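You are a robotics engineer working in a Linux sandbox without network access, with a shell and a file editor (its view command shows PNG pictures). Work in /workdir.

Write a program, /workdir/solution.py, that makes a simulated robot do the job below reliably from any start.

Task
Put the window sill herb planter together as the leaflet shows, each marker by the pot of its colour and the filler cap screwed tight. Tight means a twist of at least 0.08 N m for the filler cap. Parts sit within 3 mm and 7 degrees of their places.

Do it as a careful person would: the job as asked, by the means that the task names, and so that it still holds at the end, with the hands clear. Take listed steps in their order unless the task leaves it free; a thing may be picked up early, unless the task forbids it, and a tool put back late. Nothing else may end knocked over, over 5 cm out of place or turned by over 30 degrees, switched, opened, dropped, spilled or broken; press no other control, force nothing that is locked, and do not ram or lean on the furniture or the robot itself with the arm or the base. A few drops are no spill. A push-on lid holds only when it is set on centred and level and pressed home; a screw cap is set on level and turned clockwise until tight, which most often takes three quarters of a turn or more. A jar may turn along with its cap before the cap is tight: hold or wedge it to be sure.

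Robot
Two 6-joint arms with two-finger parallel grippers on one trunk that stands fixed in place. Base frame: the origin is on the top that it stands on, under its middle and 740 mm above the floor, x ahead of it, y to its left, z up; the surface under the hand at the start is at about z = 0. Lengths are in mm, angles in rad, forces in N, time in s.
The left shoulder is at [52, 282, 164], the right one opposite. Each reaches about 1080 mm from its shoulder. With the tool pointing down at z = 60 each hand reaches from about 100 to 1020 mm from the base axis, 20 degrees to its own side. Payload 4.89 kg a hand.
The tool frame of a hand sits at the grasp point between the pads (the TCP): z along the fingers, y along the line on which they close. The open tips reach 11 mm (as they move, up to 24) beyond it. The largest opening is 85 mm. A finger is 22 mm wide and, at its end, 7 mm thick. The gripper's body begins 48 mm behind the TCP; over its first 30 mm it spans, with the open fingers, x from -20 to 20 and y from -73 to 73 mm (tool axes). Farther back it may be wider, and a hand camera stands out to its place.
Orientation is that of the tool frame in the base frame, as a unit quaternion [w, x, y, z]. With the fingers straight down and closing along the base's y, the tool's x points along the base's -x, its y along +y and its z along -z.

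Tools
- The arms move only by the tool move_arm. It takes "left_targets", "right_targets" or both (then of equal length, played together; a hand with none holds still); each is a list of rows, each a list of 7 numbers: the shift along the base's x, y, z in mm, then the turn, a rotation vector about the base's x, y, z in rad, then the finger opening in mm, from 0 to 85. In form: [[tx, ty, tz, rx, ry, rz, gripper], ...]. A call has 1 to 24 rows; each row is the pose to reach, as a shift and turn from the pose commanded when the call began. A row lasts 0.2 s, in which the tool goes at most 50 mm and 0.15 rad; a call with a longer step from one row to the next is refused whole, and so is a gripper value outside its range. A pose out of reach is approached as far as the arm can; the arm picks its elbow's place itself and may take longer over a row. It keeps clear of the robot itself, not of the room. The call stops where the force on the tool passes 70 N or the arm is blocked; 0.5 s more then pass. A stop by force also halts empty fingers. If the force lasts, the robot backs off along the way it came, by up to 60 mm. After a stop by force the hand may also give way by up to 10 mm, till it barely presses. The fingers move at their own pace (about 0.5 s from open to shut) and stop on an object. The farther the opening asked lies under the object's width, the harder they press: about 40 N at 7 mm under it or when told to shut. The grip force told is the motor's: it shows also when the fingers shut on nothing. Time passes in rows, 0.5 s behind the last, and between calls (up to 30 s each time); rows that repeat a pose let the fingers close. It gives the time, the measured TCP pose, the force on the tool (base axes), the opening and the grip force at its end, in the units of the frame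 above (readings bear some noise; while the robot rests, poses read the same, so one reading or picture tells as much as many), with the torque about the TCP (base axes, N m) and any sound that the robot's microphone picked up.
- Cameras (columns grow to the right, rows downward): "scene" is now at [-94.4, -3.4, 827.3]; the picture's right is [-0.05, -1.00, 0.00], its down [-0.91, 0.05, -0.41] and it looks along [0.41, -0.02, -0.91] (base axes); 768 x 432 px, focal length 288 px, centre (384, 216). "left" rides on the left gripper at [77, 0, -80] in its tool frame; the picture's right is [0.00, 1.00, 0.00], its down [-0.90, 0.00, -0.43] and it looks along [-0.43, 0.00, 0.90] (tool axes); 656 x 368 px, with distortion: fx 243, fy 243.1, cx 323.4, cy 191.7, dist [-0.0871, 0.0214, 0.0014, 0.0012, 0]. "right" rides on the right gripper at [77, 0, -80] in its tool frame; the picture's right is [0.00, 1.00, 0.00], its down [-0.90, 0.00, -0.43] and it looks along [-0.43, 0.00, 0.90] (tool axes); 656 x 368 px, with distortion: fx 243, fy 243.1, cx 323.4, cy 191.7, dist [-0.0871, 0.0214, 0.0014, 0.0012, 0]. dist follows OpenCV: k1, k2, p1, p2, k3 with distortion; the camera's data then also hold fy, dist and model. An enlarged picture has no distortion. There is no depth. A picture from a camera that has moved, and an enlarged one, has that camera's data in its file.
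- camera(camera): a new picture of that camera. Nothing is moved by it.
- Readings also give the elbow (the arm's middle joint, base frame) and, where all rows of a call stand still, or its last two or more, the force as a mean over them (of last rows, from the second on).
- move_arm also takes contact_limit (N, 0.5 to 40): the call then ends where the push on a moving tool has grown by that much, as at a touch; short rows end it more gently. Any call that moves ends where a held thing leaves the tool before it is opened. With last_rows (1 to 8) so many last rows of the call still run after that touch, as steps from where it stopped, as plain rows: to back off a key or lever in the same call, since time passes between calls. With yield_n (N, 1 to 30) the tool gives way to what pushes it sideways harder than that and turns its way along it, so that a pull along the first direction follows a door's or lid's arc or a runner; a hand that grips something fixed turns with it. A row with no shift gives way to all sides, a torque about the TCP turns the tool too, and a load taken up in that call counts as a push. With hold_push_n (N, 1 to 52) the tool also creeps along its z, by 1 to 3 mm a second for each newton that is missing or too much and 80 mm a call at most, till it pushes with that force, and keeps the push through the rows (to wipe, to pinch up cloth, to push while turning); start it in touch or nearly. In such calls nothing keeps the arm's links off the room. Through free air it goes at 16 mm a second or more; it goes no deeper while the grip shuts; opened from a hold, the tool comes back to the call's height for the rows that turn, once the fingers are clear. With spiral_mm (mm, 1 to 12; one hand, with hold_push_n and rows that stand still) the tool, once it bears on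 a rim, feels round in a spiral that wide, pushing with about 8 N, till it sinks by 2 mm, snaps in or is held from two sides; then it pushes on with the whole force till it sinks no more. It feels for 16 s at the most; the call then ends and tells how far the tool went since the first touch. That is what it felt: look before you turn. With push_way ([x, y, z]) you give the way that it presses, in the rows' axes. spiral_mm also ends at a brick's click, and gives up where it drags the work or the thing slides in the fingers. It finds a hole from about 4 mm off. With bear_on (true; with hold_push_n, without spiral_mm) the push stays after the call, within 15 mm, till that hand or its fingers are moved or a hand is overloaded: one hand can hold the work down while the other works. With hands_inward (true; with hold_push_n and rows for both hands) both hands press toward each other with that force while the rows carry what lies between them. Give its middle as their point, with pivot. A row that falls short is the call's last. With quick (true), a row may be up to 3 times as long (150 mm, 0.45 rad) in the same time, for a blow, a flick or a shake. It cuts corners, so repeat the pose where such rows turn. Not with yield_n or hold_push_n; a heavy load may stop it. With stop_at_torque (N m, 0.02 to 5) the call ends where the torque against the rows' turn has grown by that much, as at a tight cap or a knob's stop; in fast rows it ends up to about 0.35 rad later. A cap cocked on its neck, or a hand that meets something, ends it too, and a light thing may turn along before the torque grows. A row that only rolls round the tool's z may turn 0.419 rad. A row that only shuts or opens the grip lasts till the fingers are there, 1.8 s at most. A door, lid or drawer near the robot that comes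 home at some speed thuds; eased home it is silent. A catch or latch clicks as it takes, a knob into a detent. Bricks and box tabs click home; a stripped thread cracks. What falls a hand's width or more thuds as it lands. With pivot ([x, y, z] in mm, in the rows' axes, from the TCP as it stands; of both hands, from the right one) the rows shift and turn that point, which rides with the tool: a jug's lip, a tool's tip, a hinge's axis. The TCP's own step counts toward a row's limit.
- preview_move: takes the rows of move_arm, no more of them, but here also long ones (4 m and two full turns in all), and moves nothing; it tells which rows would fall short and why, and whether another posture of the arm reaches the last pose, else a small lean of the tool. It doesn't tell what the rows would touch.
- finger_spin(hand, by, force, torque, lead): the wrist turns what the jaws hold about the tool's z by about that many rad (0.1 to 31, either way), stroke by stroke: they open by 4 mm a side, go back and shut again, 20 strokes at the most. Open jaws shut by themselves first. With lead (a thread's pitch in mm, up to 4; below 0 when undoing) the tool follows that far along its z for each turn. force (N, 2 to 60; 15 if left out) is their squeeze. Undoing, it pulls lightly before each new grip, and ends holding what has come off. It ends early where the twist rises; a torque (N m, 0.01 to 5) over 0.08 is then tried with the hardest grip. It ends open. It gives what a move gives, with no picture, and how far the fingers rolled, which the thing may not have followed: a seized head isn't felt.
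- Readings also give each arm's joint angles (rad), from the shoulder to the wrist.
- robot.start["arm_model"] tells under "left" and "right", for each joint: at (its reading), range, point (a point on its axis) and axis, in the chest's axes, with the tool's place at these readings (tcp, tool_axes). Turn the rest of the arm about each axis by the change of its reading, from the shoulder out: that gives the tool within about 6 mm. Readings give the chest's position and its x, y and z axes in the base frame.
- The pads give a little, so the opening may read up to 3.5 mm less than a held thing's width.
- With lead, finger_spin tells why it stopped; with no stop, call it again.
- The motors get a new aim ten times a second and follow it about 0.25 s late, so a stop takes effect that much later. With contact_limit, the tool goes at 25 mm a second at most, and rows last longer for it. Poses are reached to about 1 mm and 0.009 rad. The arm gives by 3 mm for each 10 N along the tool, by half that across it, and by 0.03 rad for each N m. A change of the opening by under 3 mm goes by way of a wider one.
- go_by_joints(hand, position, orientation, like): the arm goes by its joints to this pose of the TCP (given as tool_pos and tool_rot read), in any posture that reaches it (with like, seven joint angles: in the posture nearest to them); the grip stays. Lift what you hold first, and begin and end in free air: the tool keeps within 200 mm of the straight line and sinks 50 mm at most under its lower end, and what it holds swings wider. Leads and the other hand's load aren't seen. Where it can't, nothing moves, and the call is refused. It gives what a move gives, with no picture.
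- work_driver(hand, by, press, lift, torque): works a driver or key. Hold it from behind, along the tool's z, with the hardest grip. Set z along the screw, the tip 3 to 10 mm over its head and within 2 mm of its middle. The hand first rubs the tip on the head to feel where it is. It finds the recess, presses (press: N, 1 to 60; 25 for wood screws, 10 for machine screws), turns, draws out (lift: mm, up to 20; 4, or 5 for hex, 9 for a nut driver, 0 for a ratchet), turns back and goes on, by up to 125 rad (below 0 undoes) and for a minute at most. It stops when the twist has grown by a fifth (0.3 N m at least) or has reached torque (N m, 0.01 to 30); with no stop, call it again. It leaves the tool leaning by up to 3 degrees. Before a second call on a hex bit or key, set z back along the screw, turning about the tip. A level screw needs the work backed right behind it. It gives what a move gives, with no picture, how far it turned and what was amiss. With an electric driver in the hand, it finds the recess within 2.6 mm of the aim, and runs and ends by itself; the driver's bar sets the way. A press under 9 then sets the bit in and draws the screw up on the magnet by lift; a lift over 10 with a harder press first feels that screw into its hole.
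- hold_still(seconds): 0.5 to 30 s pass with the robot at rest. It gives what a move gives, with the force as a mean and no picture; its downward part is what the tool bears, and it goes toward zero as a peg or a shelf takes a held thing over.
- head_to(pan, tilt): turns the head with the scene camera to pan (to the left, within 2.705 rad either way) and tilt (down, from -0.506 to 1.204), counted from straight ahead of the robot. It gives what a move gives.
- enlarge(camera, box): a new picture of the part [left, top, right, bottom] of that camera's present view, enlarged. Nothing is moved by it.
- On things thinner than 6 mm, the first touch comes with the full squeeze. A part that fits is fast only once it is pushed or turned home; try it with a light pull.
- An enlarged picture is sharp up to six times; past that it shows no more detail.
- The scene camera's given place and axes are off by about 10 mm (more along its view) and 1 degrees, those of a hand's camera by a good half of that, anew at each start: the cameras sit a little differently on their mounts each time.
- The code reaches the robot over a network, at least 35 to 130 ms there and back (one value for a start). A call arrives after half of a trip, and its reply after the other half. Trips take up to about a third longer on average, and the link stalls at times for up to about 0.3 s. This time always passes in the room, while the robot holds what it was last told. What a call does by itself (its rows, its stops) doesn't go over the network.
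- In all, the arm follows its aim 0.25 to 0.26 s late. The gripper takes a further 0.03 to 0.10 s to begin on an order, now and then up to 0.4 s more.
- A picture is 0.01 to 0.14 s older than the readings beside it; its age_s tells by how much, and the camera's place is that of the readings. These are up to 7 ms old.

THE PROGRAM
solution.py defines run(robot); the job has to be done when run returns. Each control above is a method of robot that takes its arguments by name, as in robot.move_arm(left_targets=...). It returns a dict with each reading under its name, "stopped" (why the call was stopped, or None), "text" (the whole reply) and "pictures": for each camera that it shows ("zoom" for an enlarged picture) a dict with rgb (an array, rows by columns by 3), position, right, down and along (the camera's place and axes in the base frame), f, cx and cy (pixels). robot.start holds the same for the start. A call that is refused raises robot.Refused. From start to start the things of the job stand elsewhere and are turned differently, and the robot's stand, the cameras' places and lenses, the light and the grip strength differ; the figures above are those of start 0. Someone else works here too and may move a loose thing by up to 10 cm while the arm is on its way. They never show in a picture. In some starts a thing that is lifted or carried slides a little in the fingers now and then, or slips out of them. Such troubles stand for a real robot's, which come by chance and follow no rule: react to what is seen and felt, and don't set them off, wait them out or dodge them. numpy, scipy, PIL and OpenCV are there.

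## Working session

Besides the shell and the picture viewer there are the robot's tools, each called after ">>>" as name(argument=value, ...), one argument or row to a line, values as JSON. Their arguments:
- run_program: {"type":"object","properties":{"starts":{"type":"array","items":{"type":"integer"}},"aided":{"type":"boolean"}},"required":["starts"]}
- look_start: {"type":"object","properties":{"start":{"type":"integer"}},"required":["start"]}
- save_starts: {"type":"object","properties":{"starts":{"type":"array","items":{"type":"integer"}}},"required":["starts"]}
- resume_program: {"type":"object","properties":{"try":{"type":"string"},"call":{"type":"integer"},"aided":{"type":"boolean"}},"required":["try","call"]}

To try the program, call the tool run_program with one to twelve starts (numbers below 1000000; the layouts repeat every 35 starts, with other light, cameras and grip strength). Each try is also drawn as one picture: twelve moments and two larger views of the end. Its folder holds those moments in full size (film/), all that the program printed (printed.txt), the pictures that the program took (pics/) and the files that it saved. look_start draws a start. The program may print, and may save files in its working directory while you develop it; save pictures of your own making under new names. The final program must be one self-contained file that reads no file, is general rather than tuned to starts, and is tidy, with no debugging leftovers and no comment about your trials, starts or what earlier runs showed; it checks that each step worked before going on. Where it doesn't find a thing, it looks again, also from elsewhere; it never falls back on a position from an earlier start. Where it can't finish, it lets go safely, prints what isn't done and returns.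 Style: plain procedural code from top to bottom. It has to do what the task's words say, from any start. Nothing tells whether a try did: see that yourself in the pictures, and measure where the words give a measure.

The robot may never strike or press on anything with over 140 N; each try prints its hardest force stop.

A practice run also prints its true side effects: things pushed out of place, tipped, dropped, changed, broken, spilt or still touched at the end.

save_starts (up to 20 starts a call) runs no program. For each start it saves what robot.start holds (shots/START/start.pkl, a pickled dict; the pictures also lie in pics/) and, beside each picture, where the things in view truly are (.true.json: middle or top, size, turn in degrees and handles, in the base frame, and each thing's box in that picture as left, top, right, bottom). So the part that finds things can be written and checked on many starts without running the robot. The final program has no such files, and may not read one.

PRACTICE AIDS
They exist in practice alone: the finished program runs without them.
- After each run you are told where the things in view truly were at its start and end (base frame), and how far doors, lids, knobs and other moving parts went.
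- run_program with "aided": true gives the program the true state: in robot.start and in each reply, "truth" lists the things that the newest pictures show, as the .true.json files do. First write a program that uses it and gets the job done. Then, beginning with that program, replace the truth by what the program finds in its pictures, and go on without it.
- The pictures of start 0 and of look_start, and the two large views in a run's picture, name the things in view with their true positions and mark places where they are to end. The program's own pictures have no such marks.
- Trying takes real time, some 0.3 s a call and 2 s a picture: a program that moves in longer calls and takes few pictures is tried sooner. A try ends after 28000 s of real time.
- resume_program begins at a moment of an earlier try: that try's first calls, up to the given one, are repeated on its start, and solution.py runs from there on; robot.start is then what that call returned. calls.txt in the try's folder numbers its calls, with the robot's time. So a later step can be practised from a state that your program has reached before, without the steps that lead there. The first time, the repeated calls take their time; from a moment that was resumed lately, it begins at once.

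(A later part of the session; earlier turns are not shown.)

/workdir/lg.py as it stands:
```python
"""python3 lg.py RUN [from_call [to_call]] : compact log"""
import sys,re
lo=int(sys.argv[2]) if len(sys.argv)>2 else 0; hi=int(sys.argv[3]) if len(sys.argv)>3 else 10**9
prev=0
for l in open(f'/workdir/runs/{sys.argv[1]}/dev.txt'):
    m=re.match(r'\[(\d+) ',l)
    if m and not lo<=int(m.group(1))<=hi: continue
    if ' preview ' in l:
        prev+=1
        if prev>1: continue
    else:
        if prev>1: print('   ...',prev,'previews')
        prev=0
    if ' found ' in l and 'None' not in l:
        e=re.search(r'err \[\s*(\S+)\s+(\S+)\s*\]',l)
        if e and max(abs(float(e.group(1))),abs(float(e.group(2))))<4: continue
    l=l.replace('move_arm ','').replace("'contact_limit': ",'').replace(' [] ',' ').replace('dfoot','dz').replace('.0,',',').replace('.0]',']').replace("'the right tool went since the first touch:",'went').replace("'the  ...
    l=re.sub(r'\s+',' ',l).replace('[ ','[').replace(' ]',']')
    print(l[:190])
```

>>> run_program(
  starts=[2,6,9,16],
  aided=true,
)

```text
start 2: the program ran to its end; ended at 662 s after 549 calls; force stops 0; side effects: none; picture: runs/022_start2/film.png
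truly, at the start (base frame, mm): planter trough middle [395.0, -20.0, 33.0], turned -67.0 degrees; planter lid middle [178.0, -47.0, 13.0], turned -87.0 degrees; wick cup middle [471.0, 287.0, 30.0], turned 101.0 degrees; basil pot middle [219.0, 281.0, 51.0], turned 67.0 degrees; basil marker middle [317.0, -297.0, 30.0], turned -79.0 degrees; wick cup middle [386.0, 444.0, 30.0], turned 152.0 degrees; sage pot middle [405.0, 202.0, 51.0], turned -145.0 degrees; sage marker middle [327.0, -351.0, 30.0], turned -79.0 degrees; wick cup middle [138.0, 173.0, 30.0], turned -19.0 degrees; chives pot middle [308.0, 288.0, 54.0], turned 160.0 degrees; chives marker middle [307.0, -243.0, 30.0], turned -79.0 degrees; gauge tube middle [370.0, -252.0, 49.0], turned -79.0 degrees; float stick middle [383.0, -321.0, 56.0], turned -79.0 degrees; filler cap middle [206.0, -267.0, 8.0], turned -166.0 degrees; leaflet middle [624.0, -32.0, 133.0], turned -89.0 degrees; door panel middle [296.0, 497.0, 74.0], turned -90.0 degrees
truly, at the end (base frame, mm): planter trough middle [394.0, -21.0, 33.0], turned -68.0 degrees; planter lid middle [394.0, -21.0, 72.0], turned -68.0 degrees; wick cup middle [391.0, 9.0, 57.0], turned 81.0 degrees; basil pot middle [364.0, 81.0, 87.0], turned 102.0 degrees; basil marker middle [323.0, 64.0, 74.0], turned -68.0 degrees; wick cup middle [421.0, -60.0, 57.0], turned 68.0 degrees; sage pot middle [391.0, 9.0, 87.0], turned 179.0 degrees; sage marker middle [351.0, -6.0, 74.0], turned -68.0 degrees; wick cup middle [364.0, 81.0, 57.0], turned -2.0 degrees; chives pot middle [420.0, -60.0, 90.0], turned 143.0 degrees; chives marker middle [380.0, -77.0, 74.0], turned -67.0 degrees; gauge tube middle [460.0, -116.0, 60.0], turned -40.0 degrees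; float stick middle [460.0, -116.0, 72.0], turned -45.0 degrees; filler cap middle [419.0, -133.0, 80.0], turned -47.0 degrees; door panel middle [296.0, 497.0, 74.0], turned -90.0 degrees; name plate middle [221.0, 497.0, 33.0], turned -90.0 degrees
cup: the cup left the fingers
basil marker: the lid is no longer where it was seen
The planter is put together.

start 6: the program ran to its end; ended at 552 s after 387 calls; force stops 0; side effects: none; picture: runs/022_start6/film.png
truly, at the start (base frame, mm): planter trough middle [404.0, 47.0, 33.0], turned -91.0 degrees; planter lid middle [191.0, 104.0, 13.0], turned -86.0 degrees; wick cup middle [516.0, 445.0, 30.0], turned -71.0 degrees; basil pot middle [378.0, 468.0, 51.0], turned 168.0 degrees; basil marker middle [390.0, -275.0, 30.0], turned -114.0 degrees; wick cup middle [66.0, 214.0, 30.0], turned 63.0 degrees; sage pot middle [519.0, 303.0, 51.0], turned 69.0 degrees; sage marker middle [368.0, -325.0, 30.0], turned -114.0 degrees; wick cup middle [289.0, 421.0, 30.0], turned 168.0 degrees; chives pot middle [375.0, 356.0, 54.0], turned -85.0 degrees; chives marker middle [413.0, -225.0, 30.0], turned -114.0 degrees; gauge tube middle [459.0, -267.0, 49.0], turned -114.0 degrees; float stick middle [431.0, -331.0, 56.0], turned -114.0 degrees; filler cap middle [161.0, -201.0, 8.0], turned 175.0 degrees; leaflet middle [626.0, 25.0, 133.0], turned -91.0 degrees; leaflet middle [505.0, 772.0, 133.0], turned -90.0 degrees
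truly, at the end (base frame, mm): planter trough middle [404.0, 47.0, 33.0], turned -91.0 degrees; planter lid middle [404.0, 47.0, 72.0], turned -92.0 degrees; wick cup middle [516.0, 445.0, 30.0], turned -71.0 degrees; basil pot middle [378.0, 468.0, 51.0], turned 168.0 degrees; basil marker middle [390.0, -275.0, 30.0], turned -114.0 degrees; wick cup middle [66.0, 214.0, 30.0], turned 63.0 degrees; sage pot middle [519.0, 303.0, 51.0], turned 69.0 degrees; sage marker middle [368.0, -325.0, 30.0], turned -114.0 degrees; wick cup middle [289.0, 421.0, 30.0], turned 168.0 degrees; chives pot middle [375.0, 356.0, 54.0], turned -85.0 degrees; chives marker middle [413.0, -225.0, 30.0], turned -114.0 degrees; gauge tube middle [454.0, -227.0, 69.0], turned -110.0 degrees; float stick middle [431.0, -331.0, 56.0], turned -114.0 degrees; filler cap middle [383.0, -66.0, 80.0], turned 112.0 degrees; door panel middle [296.0, 547.0, 74.0], turned -90.0 degrees; name plate middle [221.0, 547.0, 33.0], turned -90.0 degrees
lid: the trough is no longer where it was seen
tube: the tube left the fingers
tube: the tube is no longer where it was seen
tube: the tube is no longer where it was seen
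tube: the tube is no longer where it was seen
tube: the tube is no longer where it was seen
tube: the tube is no longer where it was seen
Not done: install the tube
Not done: install the stick
Not done: install the cup
Not done: install the cup
Not done: install the cup
Not done: install the basil pot
Not done: install the sage pot
Not done: install the chives pot
Not done: install the chives marker
Not done: install the sage marker
Not done: install the basil marker

start 9: the program ran to its end; ended at 560 s after 416 calls; force stops 0; side effects: none; picture: runs/022_start9/film.png
truly, at the start (base frame, mm): planter trough middle [386.0, -23.0, 33.0], turned -91.0 degrees; planter lid middle [219.0, -101.0, 13.0], turned -88.0 degrees; wick cup middle [431.0, 372.0, 30.0], turned -105.0 degrees; basil pot middle [395.0, 289.0, 51.0], turned 77.0 degrees; basil marker middle [421.0, -344.0, 30.0], turned -74.0 degrees; wick cup middle [149.0, 138.0, 30.0], turned 57.0 degrees; sage pot middle [324.0, 179.0, 51.0], turned -174.0 degrees; sage marker middle [436.0, -397.0, 30.0], turned -74.0 degrees; wick cup middle [155.0, 249.0, 30.0], turned -151.0 degrees; chives pot middle [322.0, 318.0, 54.0], turned 72.0 degrees; chives marker middle [406.0, -291.0, 30.0], turned -74.0 degrees; gauge tube middle [469.0, -294.0, 49.0], turned -74.0 degrees; float stick middle [488.0, -362.0, 56.0], turned -74.0 degrees; filler cap middle [311.0, -244.0, 8.0], turned 145.0 degrees; leaflet middle [585.0, 41.0, 133.0], turned -86.0 degrees; parts holder middle [450.0, -336.0, 14.0], turned -74.0 degrees
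truly, at the end (base frame, mm): planter trough middle [386.0, -23.0, 33.0], turned -91.0 degrees; planter lid middle [385.0, -23.0, 72.0], turned -91.0 degrees; wick cup middle [431.0, 372.0, 30.0], turned -105.0 degrees; basil pot middle [395.0, 289.0, 51.0], turned 77.0 degrees; basil marker middle [421.0, -344.0, 30.0], turned -74.0 degrees; wick cup middle [149.0, 138.0, 30.0], turned 57.0 degrees; sage pot middle [324.0, 179.0, 51.0], turned -174.0 degrees; sage marker middle [436.0, -397.0, 30.0], turned -74.0 degrees; wick cup middle [155.0, 249.0, 30.0], turned -151.0 degrees; chives pot middle [322.0, 318.0, 54.0], turned 72.0 degrees; chives marker middle [406.0, -291.0, 30.0], turned -74.0 degrees; gauge tube middle [410.0, -136.0, 60.0], turned -47.0 degrees; float stick middle [491.0, -291.0, 52.0], turned -63.0 degrees; filler cap middle [366.0, -135.0, 80.0], turned 125.0 degrees; door panel middle [296.0, 497.0, 74.0], turned -90.0 degrees; name plate middle [221.0, 497.0, 33.0], turned -90.0 degrees
cap: the cap left the fingers
stick: the stick left the fingers
stick: the stick is no longer where it was seen
stick: the stick is no longer where it was seen
stick: the stick is no longer where it was seen
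stick: the right hand was stopped: stopped in row 12 (right hand): the arm was blocked (hand on something outside); the commanded pose is now the measured one
stick: the right hand was stopped: stopped in row 8 (right hand): the arm was blocked (hand on something outside); the commanded pose is now the measured one
Not done: install the stick
Not done: install the cup
Not done: install the cup
Not done: install the cup
Not done: install the basil pot
Not done: install the sage pot
Not done: install the chives pot
Not done: install the chives marker
Not done: install the sage marker
Not done: install the basil marker

start 16: the program ran to its end; ended at 532 s after 455 calls; force stops 0; side effects: none; picture: runs/022_start16/film.png
truly, at the start (base frame, mm): planter trough middle [249.0, -97.0, 33.0], turned 1.0 degrees; planter lid middle [142.0, 198.0, 13.0], turned 101.0 degrees; wick cup middle [530.0, 265.0, 30.0], turned 158.0 degrees; basil pot middle [390.0, 425.0, 51.0], turned 23.0 degrees; basil marker middle [354.0, -283.0, 30.0], turned -80.0 degrees; wick cup middle [370.0, 308.0, 30.0], turned 20.0 degrees; sage pot middle [460.0, 110.0, 51.0], turned -58.0 degrees; sage marker middle [363.0, -337.0, 30.0], turned -80.0 degrees; wick cup middle [333.0, 84.0, 30.0], turned -40.0 degrees; chives pot middle [361.0, 184.0, 54.0], turned -47.0 degrees; chives marker middle [345.0, -228.0, 30.0], turned -80.0 degrees; gauge tube middle [407.0, -238.0, 49.0], turned -80.0 degrees; float stick middle [419.0, -307.0, 56.0], turned -80.0 degrees; filler cap middle [228.0, -212.0, 8.0], turned 113.0 degrees; leaflet middle [628.0, -21.0, 133.0], turned -91.0 degrees; door panel middle [296.0, 497.0, 74.0], turned -90.0 degrees
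truly, at the end (base frame, mm): planter trough middle [249.0, -98.0, 33.0], turned 1.0 degrees; planter lid middle [250.0, -99.0, 72.0], turned 1.0 degrees; wick cup middle [296.0, -88.0, 57.0], turned 177.0 degrees; basil pot middle [145.0, -90.0, 87.0], turned 38.0 degrees; basil marker middle [144.0, -134.0, 74.0], turned 1.0 degrees; wick cup middle [219.0, -89.0, 57.0], turned 58.0 degrees; sage pot middle [219.0, -89.0, 87.0], turned -18.0 degrees; sage marker middle [221.0, -133.0, 74.0], turned 1.0 degrees; wick cup middle [144.0, -90.0, 57.0], turned 41.0 degrees; chives pot middle [297.0, -88.0, 90.0], turned 22.0 degrees; chives marker middle [296.0, -132.0, 74.0], turned 1.0 degrees; gauge tube middle [362.0, -72.0, 60.0], turned 28.0 degrees; float stick middle [361.0, -72.0, 72.0], turned -6.0 degrees; filler cap middle [363.0, -115.0, 80.0], turned 123.0 degrees; door panel middle [296.0, 497.0, 74.0], turned -90.0 degrees; name plate middle [221.0, 497.0, 33.0], turned -90.0 degrees
The planter is put together.
```

```bash
cd /workdir; python3 an.py 022 | grep -v "Not done\|found [chlbs]" | cut -c1-175 | awk '!/previews/' | head -70; grep -h -A8 "INJECT cap cock" runs/022_start2/dev.txt | cut -c1-200; grep -h finger_spin runs/022_start2/dev.txt | cut -c100-300
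```

```text
== 022_start2
lid      [52 91s] r {spiral} [406. -22.7 84.9] w 30.3 [went [0.2, -1, -3.9]'
cap      [68 122s] SAY INJECT cap cock 
cap      [81 140s] look l lid OK [0.94] moved [1. -0.1 0.] err [2.3 -0.1] dz -0.0 dyaw 0.4 tilt 0.0/0 true [393, -19, 72] # 24 
tube     [121 249s] r {spiral} [460.8 -115.7 98.1] w 20.9 [went [1.3, -1.3, -0.2]'
cup      [155 303s] SAY INJECT cup carry 
cup      [157 305s] l {} [235.7 91.4 195.] w 77.2 ['heard: thud'] 
cup      [158 308s] SAY cup: the cup left the fingers 
cup      [161 310s] look l cup FAIL [0.16] moved [-0.6 -0.4 -11.3] err [187.6 -152.9] dz 16.4 tilt 0.9/0 true [234, 93, 30] # 43 
cup      [164 313s] look l cup FAIL [0.33] moved [0.6 -0.7 -16.5] err [186.3 -153.] dz 10.6 tilt 2.9/0 true [234, 93, 30] # 45 
cup      [167 316s] look l cup FAIL [0.31] moved [0.3 0.6 -18.] err [187.7 -155.] dz 9.1 tilt 2.7/0 true [234, 93, 30] # 47 
cup      [216 405s] hold cup [0.8, 0.51, 0.8, 0.42, 0.18, 0.12, 0.8, 0.79, 0.37, 0.53] w 50.2 moved [-1. 1.3 5.1] err [1.2 0.1] dz 0.3 tilt 1.5/0 true [391, 10, 137] # 62 
chives m [343 568s] r {spiral} [379.7 -77.5 98.2] w 34.2 [went [-0.8, -0.9, -16.9]'
sage mar [366 596s] r {spiral} [351.4 -6.3 98.3] w 34.0 [went [0, -0.3, -16.8]'
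basil ma [380 614s] SAY INJECT basil marker lidoff 
basil ma [383 618s] look r lid FAIL [0.3] moved [7. -1.5 -0.] err [-43.6 43.9] dz -0.0 dyaw -0.4 tilt 0.0/0 true [394, -22, 72] # 105 
basil ma [383 618s] SAY basil marker: the lid is no longer where it was seen 
== 022_start6
lid      [39 80s] SAY INJECT lid lidoff 
lid      [42 83s] look l trough FAIL [0] moved [0. 0. 0.] err [-50.1 44.7] dz -0.0 dyaw 179.7 tilt 0.0/0 true [404, 47, 33] # 16 
lid      [42 83s] SAY lid: the trough is no longer where it was seen 
tube     [112 246s] SAY INJECT tube carry 
tube     [114 248s] r {} [453.5 -227.2 213.2] w 45.3 ['heard: thud'] 
tube     [115 251s] SAY tube: the tube left the fingers 
tube     [118 252s] look r tube FAIL [0.09] moved [0.8 -0. 11.1] err [-28.1 159.1] dz 1.9 tilt 1.6/0 true [454, -227, 69] # 36 
tube     [121 255s] look r tube FAIL [0.03] moved [0.4 4.1 0.5] err [-27.4 160.2] dz -8.9 tilt 3.4/0 true [454, -227, 69] # 38 
tube     [124 258s] look r tube FAIL [0.08] moved [3.8 1.7 0.7] err [-26.9 160.5] dz -8.7 tilt 3.3/0 true [454, -227, 69] # 40 
tube     [139 287s] found tube err [4.8 -40.7] dz -20.0 tilt 0.0/0 true [454, -227, 69] 
tube     [142 307s] look r tube FAIL [0.02] moved [-10.5 14.4 -0.] err [-5.8 -26.3] dz -20.0 tilt 0.0/0 true [454, -227, 69] # 47 
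tube     [142 307s] SAY tube: the tube is no longer where it was seen 
tube     [145 310s] look r tube FAIL [0.13] moved [1.3 -0.1 10.5] err [-28.1 160.2] dz 1.3 tilt 1.9/0 true [454, -227, 69] # 49 
tube     [148 312s] look r tube FAIL [0.09] moved [0.3 4. 0.4] err [-27.6 160.6] dz -8.9 tilt 3.1/0 true [454, -227, 69] # 51 
tube     [151 315s] look r tube FAIL [0.08] moved [3.6 1.2 1.1] err [-26.9 160.7] dz -8.3 tilt 3.1/0 true [454, -227, 69] # 53 
tube     [166 344s] found tube err [3.7 -42.] dz -20.0 tilt 0.0/0 true [454, -227, 69] 
tube     [169 365s] look r tube FAIL [0.02] moved [0. -0.8 -0.] err [3.7 -42.8] dz -20.0 tilt 0.0/0 true [454, -227, 69] # 60 
tube     [169 365s] SAY tube: the tube is no longer where it was seen 
tube     [172 368s] look r tube FAIL [0.11] moved [1. -0.8 11.4] err [-28.2 160.3] dz 2.2 tilt 2.1/0 true [454, -227, 69] # 62 
tube     [175 370s] look r tube FAIL [0.09] moved [0.2 3.8 0.6] err [-27.8 160.3] dz -8.8 tilt 3.0/0 true [454, -227, 69] # 64 
tube     [178 374s] look r tube FAIL [0.09] moved [3.9 1.2 1.2] err [-27.3 160.4] dz -8.2 tilt 3.4/0 true [454, -227, 69] # 66 
tube     [193 403s] found tube err [22.1 -28.5] dz -0.0 tilt 86.6/0 true [454, -227, 69] 
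tube     [196 428s] look r tube FAIL [0.09] moved [-2.1 2. 0.] err [21.4 -25.2] dz 0.0 tilt 86.6/0 true [454, -227, 69] # 73 
tube     [196 428s] SAY tube: the tube is no longer where it was seen 
tube     [199 433s] look r tube FAIL [0.12] moved [0.6 -0.3 11.1] err [-27.7 160.4] dz 1.9 tilt 1.3/0 true [454, -227, 69] # 75 
tube     [202 435s] look r tube FAIL [0.08] moved [0.8 1.6 -0.1] err [-28.4 161.1] dz -9.3 tilt 1.8/0 true [454, -227, 69] # 77 
tube     [205 438s] look r tube FAIL [0.08] moved [1. -3.1 1.] err [-28. 158.7] dz -8.3 tilt 2.6/0 true [454, -227, 69] # 79 
tube     [220 467s] found tube err [4.6 -40.5] dz -20.0 tilt 0.0/0 true [454, -227, 69] 
tube     [223 488s] look r tube FAIL [0.02] moved [-3.7 2.2 -0.] err [0.8 -38.3] dz -20.0 tilt 0.0/0 true [454, -227, 69] # 86 
tube     [223 488s] SAY tube: the tube is no longer where it was seen 
tube     [226 491s] look r tube FAIL [0.11] moved [0.5 1.2 11.6] err [-27.6 159.8] dz 2.5 tilt 1.5/0 true [454, -227, 69] # 88 
tube     [229 493s] look r tube FAIL [0.03] moved [3.4 -0.3 0.6] err [-26.7 159.4] dz -8.8 tilt 2.8/0 true [454, -227, 69] # 90 
tube     [232 496s] look r tube FAIL [0.08] moved [3.6 1.2 0.7] err [-27.1 160.4] dz -8.6 tilt 2.9/0 true [454, -227, 69] # 92 
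tube     [247 525s] found tube err [3.7 -41.9] dz -20.0 tilt 0.0/0 true [454, -227, 69] 
tube     [250 548s] look r tube FAIL [0.08] moved [-4.6 17.9 -0.] err [-0.9 -24.] dz -20.0 tilt 0.0/0 true [454, -227, 69] # 99 
tube     [250 548s] SAY tube: the tube is no longer where it was seen 
== 022_start9
cap      [56 102s] SAY INJECT cap carry 
cap      [58 103s] r {} [312. -244.4 194.7] w 56.7 ['heard: thud'] 
cap      [59 106s] SAY cap: the cap left the fingers 
cap      [62 108s] look r cap FAIL [0.17] moved [-0.5 0.1 14.7] err [50.4 108.2] dz 92.5 tilt 0.5/0 true [313, -244, 8] # 21 
cap      [65 110s] look r cap FAIL [0.12] moved [2. -1.1 0.] err [52.1 106.6] dz 76.4 tilt 5.9/0 true [313, -244, 8] # 23 
cap      [68 113s] look r cap FAIL [0.09] moved [0.4 -0. 2.1] err [51. 108.4] dz 79.5 tilt 2.1/0 true [313, -244, 8] # 25 
stick    [159 312s] SAY INJECT stick carry 
stick    [161 314s] r {} [458.9 -287.3 238.1] w 37.5 ['heard: thud'] 
stick    [162 317s] SAY stick: the stick left the fingers 
stick    [165 318s] look r stick FAIL [0] moved [0. 0. 0.] err [-82.5 154.2] dz 14.0 tilt 0.0/37 true [491, -291, 52] # 51 
stick    [168 321s] look r stick FAIL [0] moved [0. 0. -0.] err [-82.5 154.] dz 14.0 tilt 0.0/37 true [491, -291, 52] # 53 
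stick    [171 324s] look r stick FAIL [0] moved [-0. 0. 0.] err [-82.5 154.4] dz 14.0 tilt 0.0/37 true [491, -291, 52] # 55 
stick    [189 374s] look r stick FAIL [0.01] moved [0.2 1.5 0.] err [-5.4 -70.5] dz -2.0 tilt 0.0/37 true [491, -291, 52] # 62 
stick    [189 374s] SAY stick: the stick is no longer where it was seen 
stick    [192 377s] look r stick FAIL [0] moved [0. 0. 0.] err [-82.5 154.4] dz 14.0 tilt 0.0/37 true [491, -291, 52] # 64 
[68 122s] SAY INJECT cap cock
[71 124s]     move_arm r {'contact_limit': 4} [ 410.6 -134.6  113.7] w 31.5 F [0.6, -0.1, 0.0] [] 
[72 126s]     move_arm r {'contact_limit': 4} [ 410.8 -133.7  108.3] w 31.5 F [0.5, -0.3, 0.0] [] TOUCH
[73 127s]     move_arm r {'contact_limit': 9} [ 411.5 -134.   105.7] w 30.4 F [0.4, -0.2, 0.9] [] TOUCH
[77 133s]   look r lid OK [0.82] moved [-0.6  0.  -0. ] err [1.3 0. ] dfoot -0.0 dyaw -0.3 tilt 0.0/0 true [393.0, -19.0, 72.0] # 22
[78 133s]   look r cap OK [0.99] moved [ 0.1 -0.3 -0.3] err [-0.5  0.1] dfoot -0.3 tilt 0.1/0 true [420.0, -131.0, 86.0] # 23
[78 133s] SCREW
[81 140s]   look l lid OK [0.94] moved [ 1.  -0.1  0. ] err [ 2.3 -0.1] dfoot -0.0 dyaw 0.4 tilt 0.0/0 true [393.0, -19.0, 72.0] # 24
[84 142s]     move_arm l {'contact_limit': 3} [322.6  98.6  95.7] w 0.0 F [-0.4, 0.5, 0.1] [] TOUCH
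9.  -132.6  100.1] w 45.7 F [0.0, 1.0, -0.2] ['fingers rolled: 9.006', 'strokes: 5'] 
9.7 -131.9   99.3] w 45.7 F [-0.1, -0.6, -0.1] ['fingers rolled: 3.194', 'strokes: 4', 'stopped: the twist at the wrist rose to the torque asked for'] 
```

```bash
cd /workdir && ls && wc -l src/*.py && cat build.py
```

```text
an.py
base1.py
build.py
cal0.pkl
e1.py
e2.py
e3.py
e4.py
e5.py
e6.py
e7.py
ed.py
lg.py
lib0.py
mkfault.py
mont.py
mount0.pkl
off.py
p1.py
p2.py
p3.py
p4.py
pics
runs
shots
show.py
solution.py
src
src_018
start0
t1.py
t10.py
t11.py
t12.py
t13.py
t14.py
t15.py
t16.py
t17.py
t18.py
t19.py
t2.py
t20.py
t21.py
t22.py
t23.py
t24.py
t25.py
t26.py
t3.py
t4.py
t5.py
t6.py
t7.py
t8.py
t9.py
v
vis0.py
x1.py
x2.py
x3.py
x4.py
  205 src/a_shapes.py
  352 src/b_vision.py
  278 src/c_motion.py
  616 src/d_job.py
   77 src/dev.py
 1528 total
import sys
s=''.join(open(f'/workdir/src/{n}.py').read() for n in('a_shapes','b_vision','c_motion','d_job'))
if 'final' not in sys.argv: s+=open('/workdir/src/dev.py').read()
for a in sys.argv[1:]:
    if a.endswith('.py'): s+=open(a).read()
compile(s,'solution.py','exec'); open('/workdir/solution.py','w').write(s); print(len(s.split('\n')),'lines')
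```

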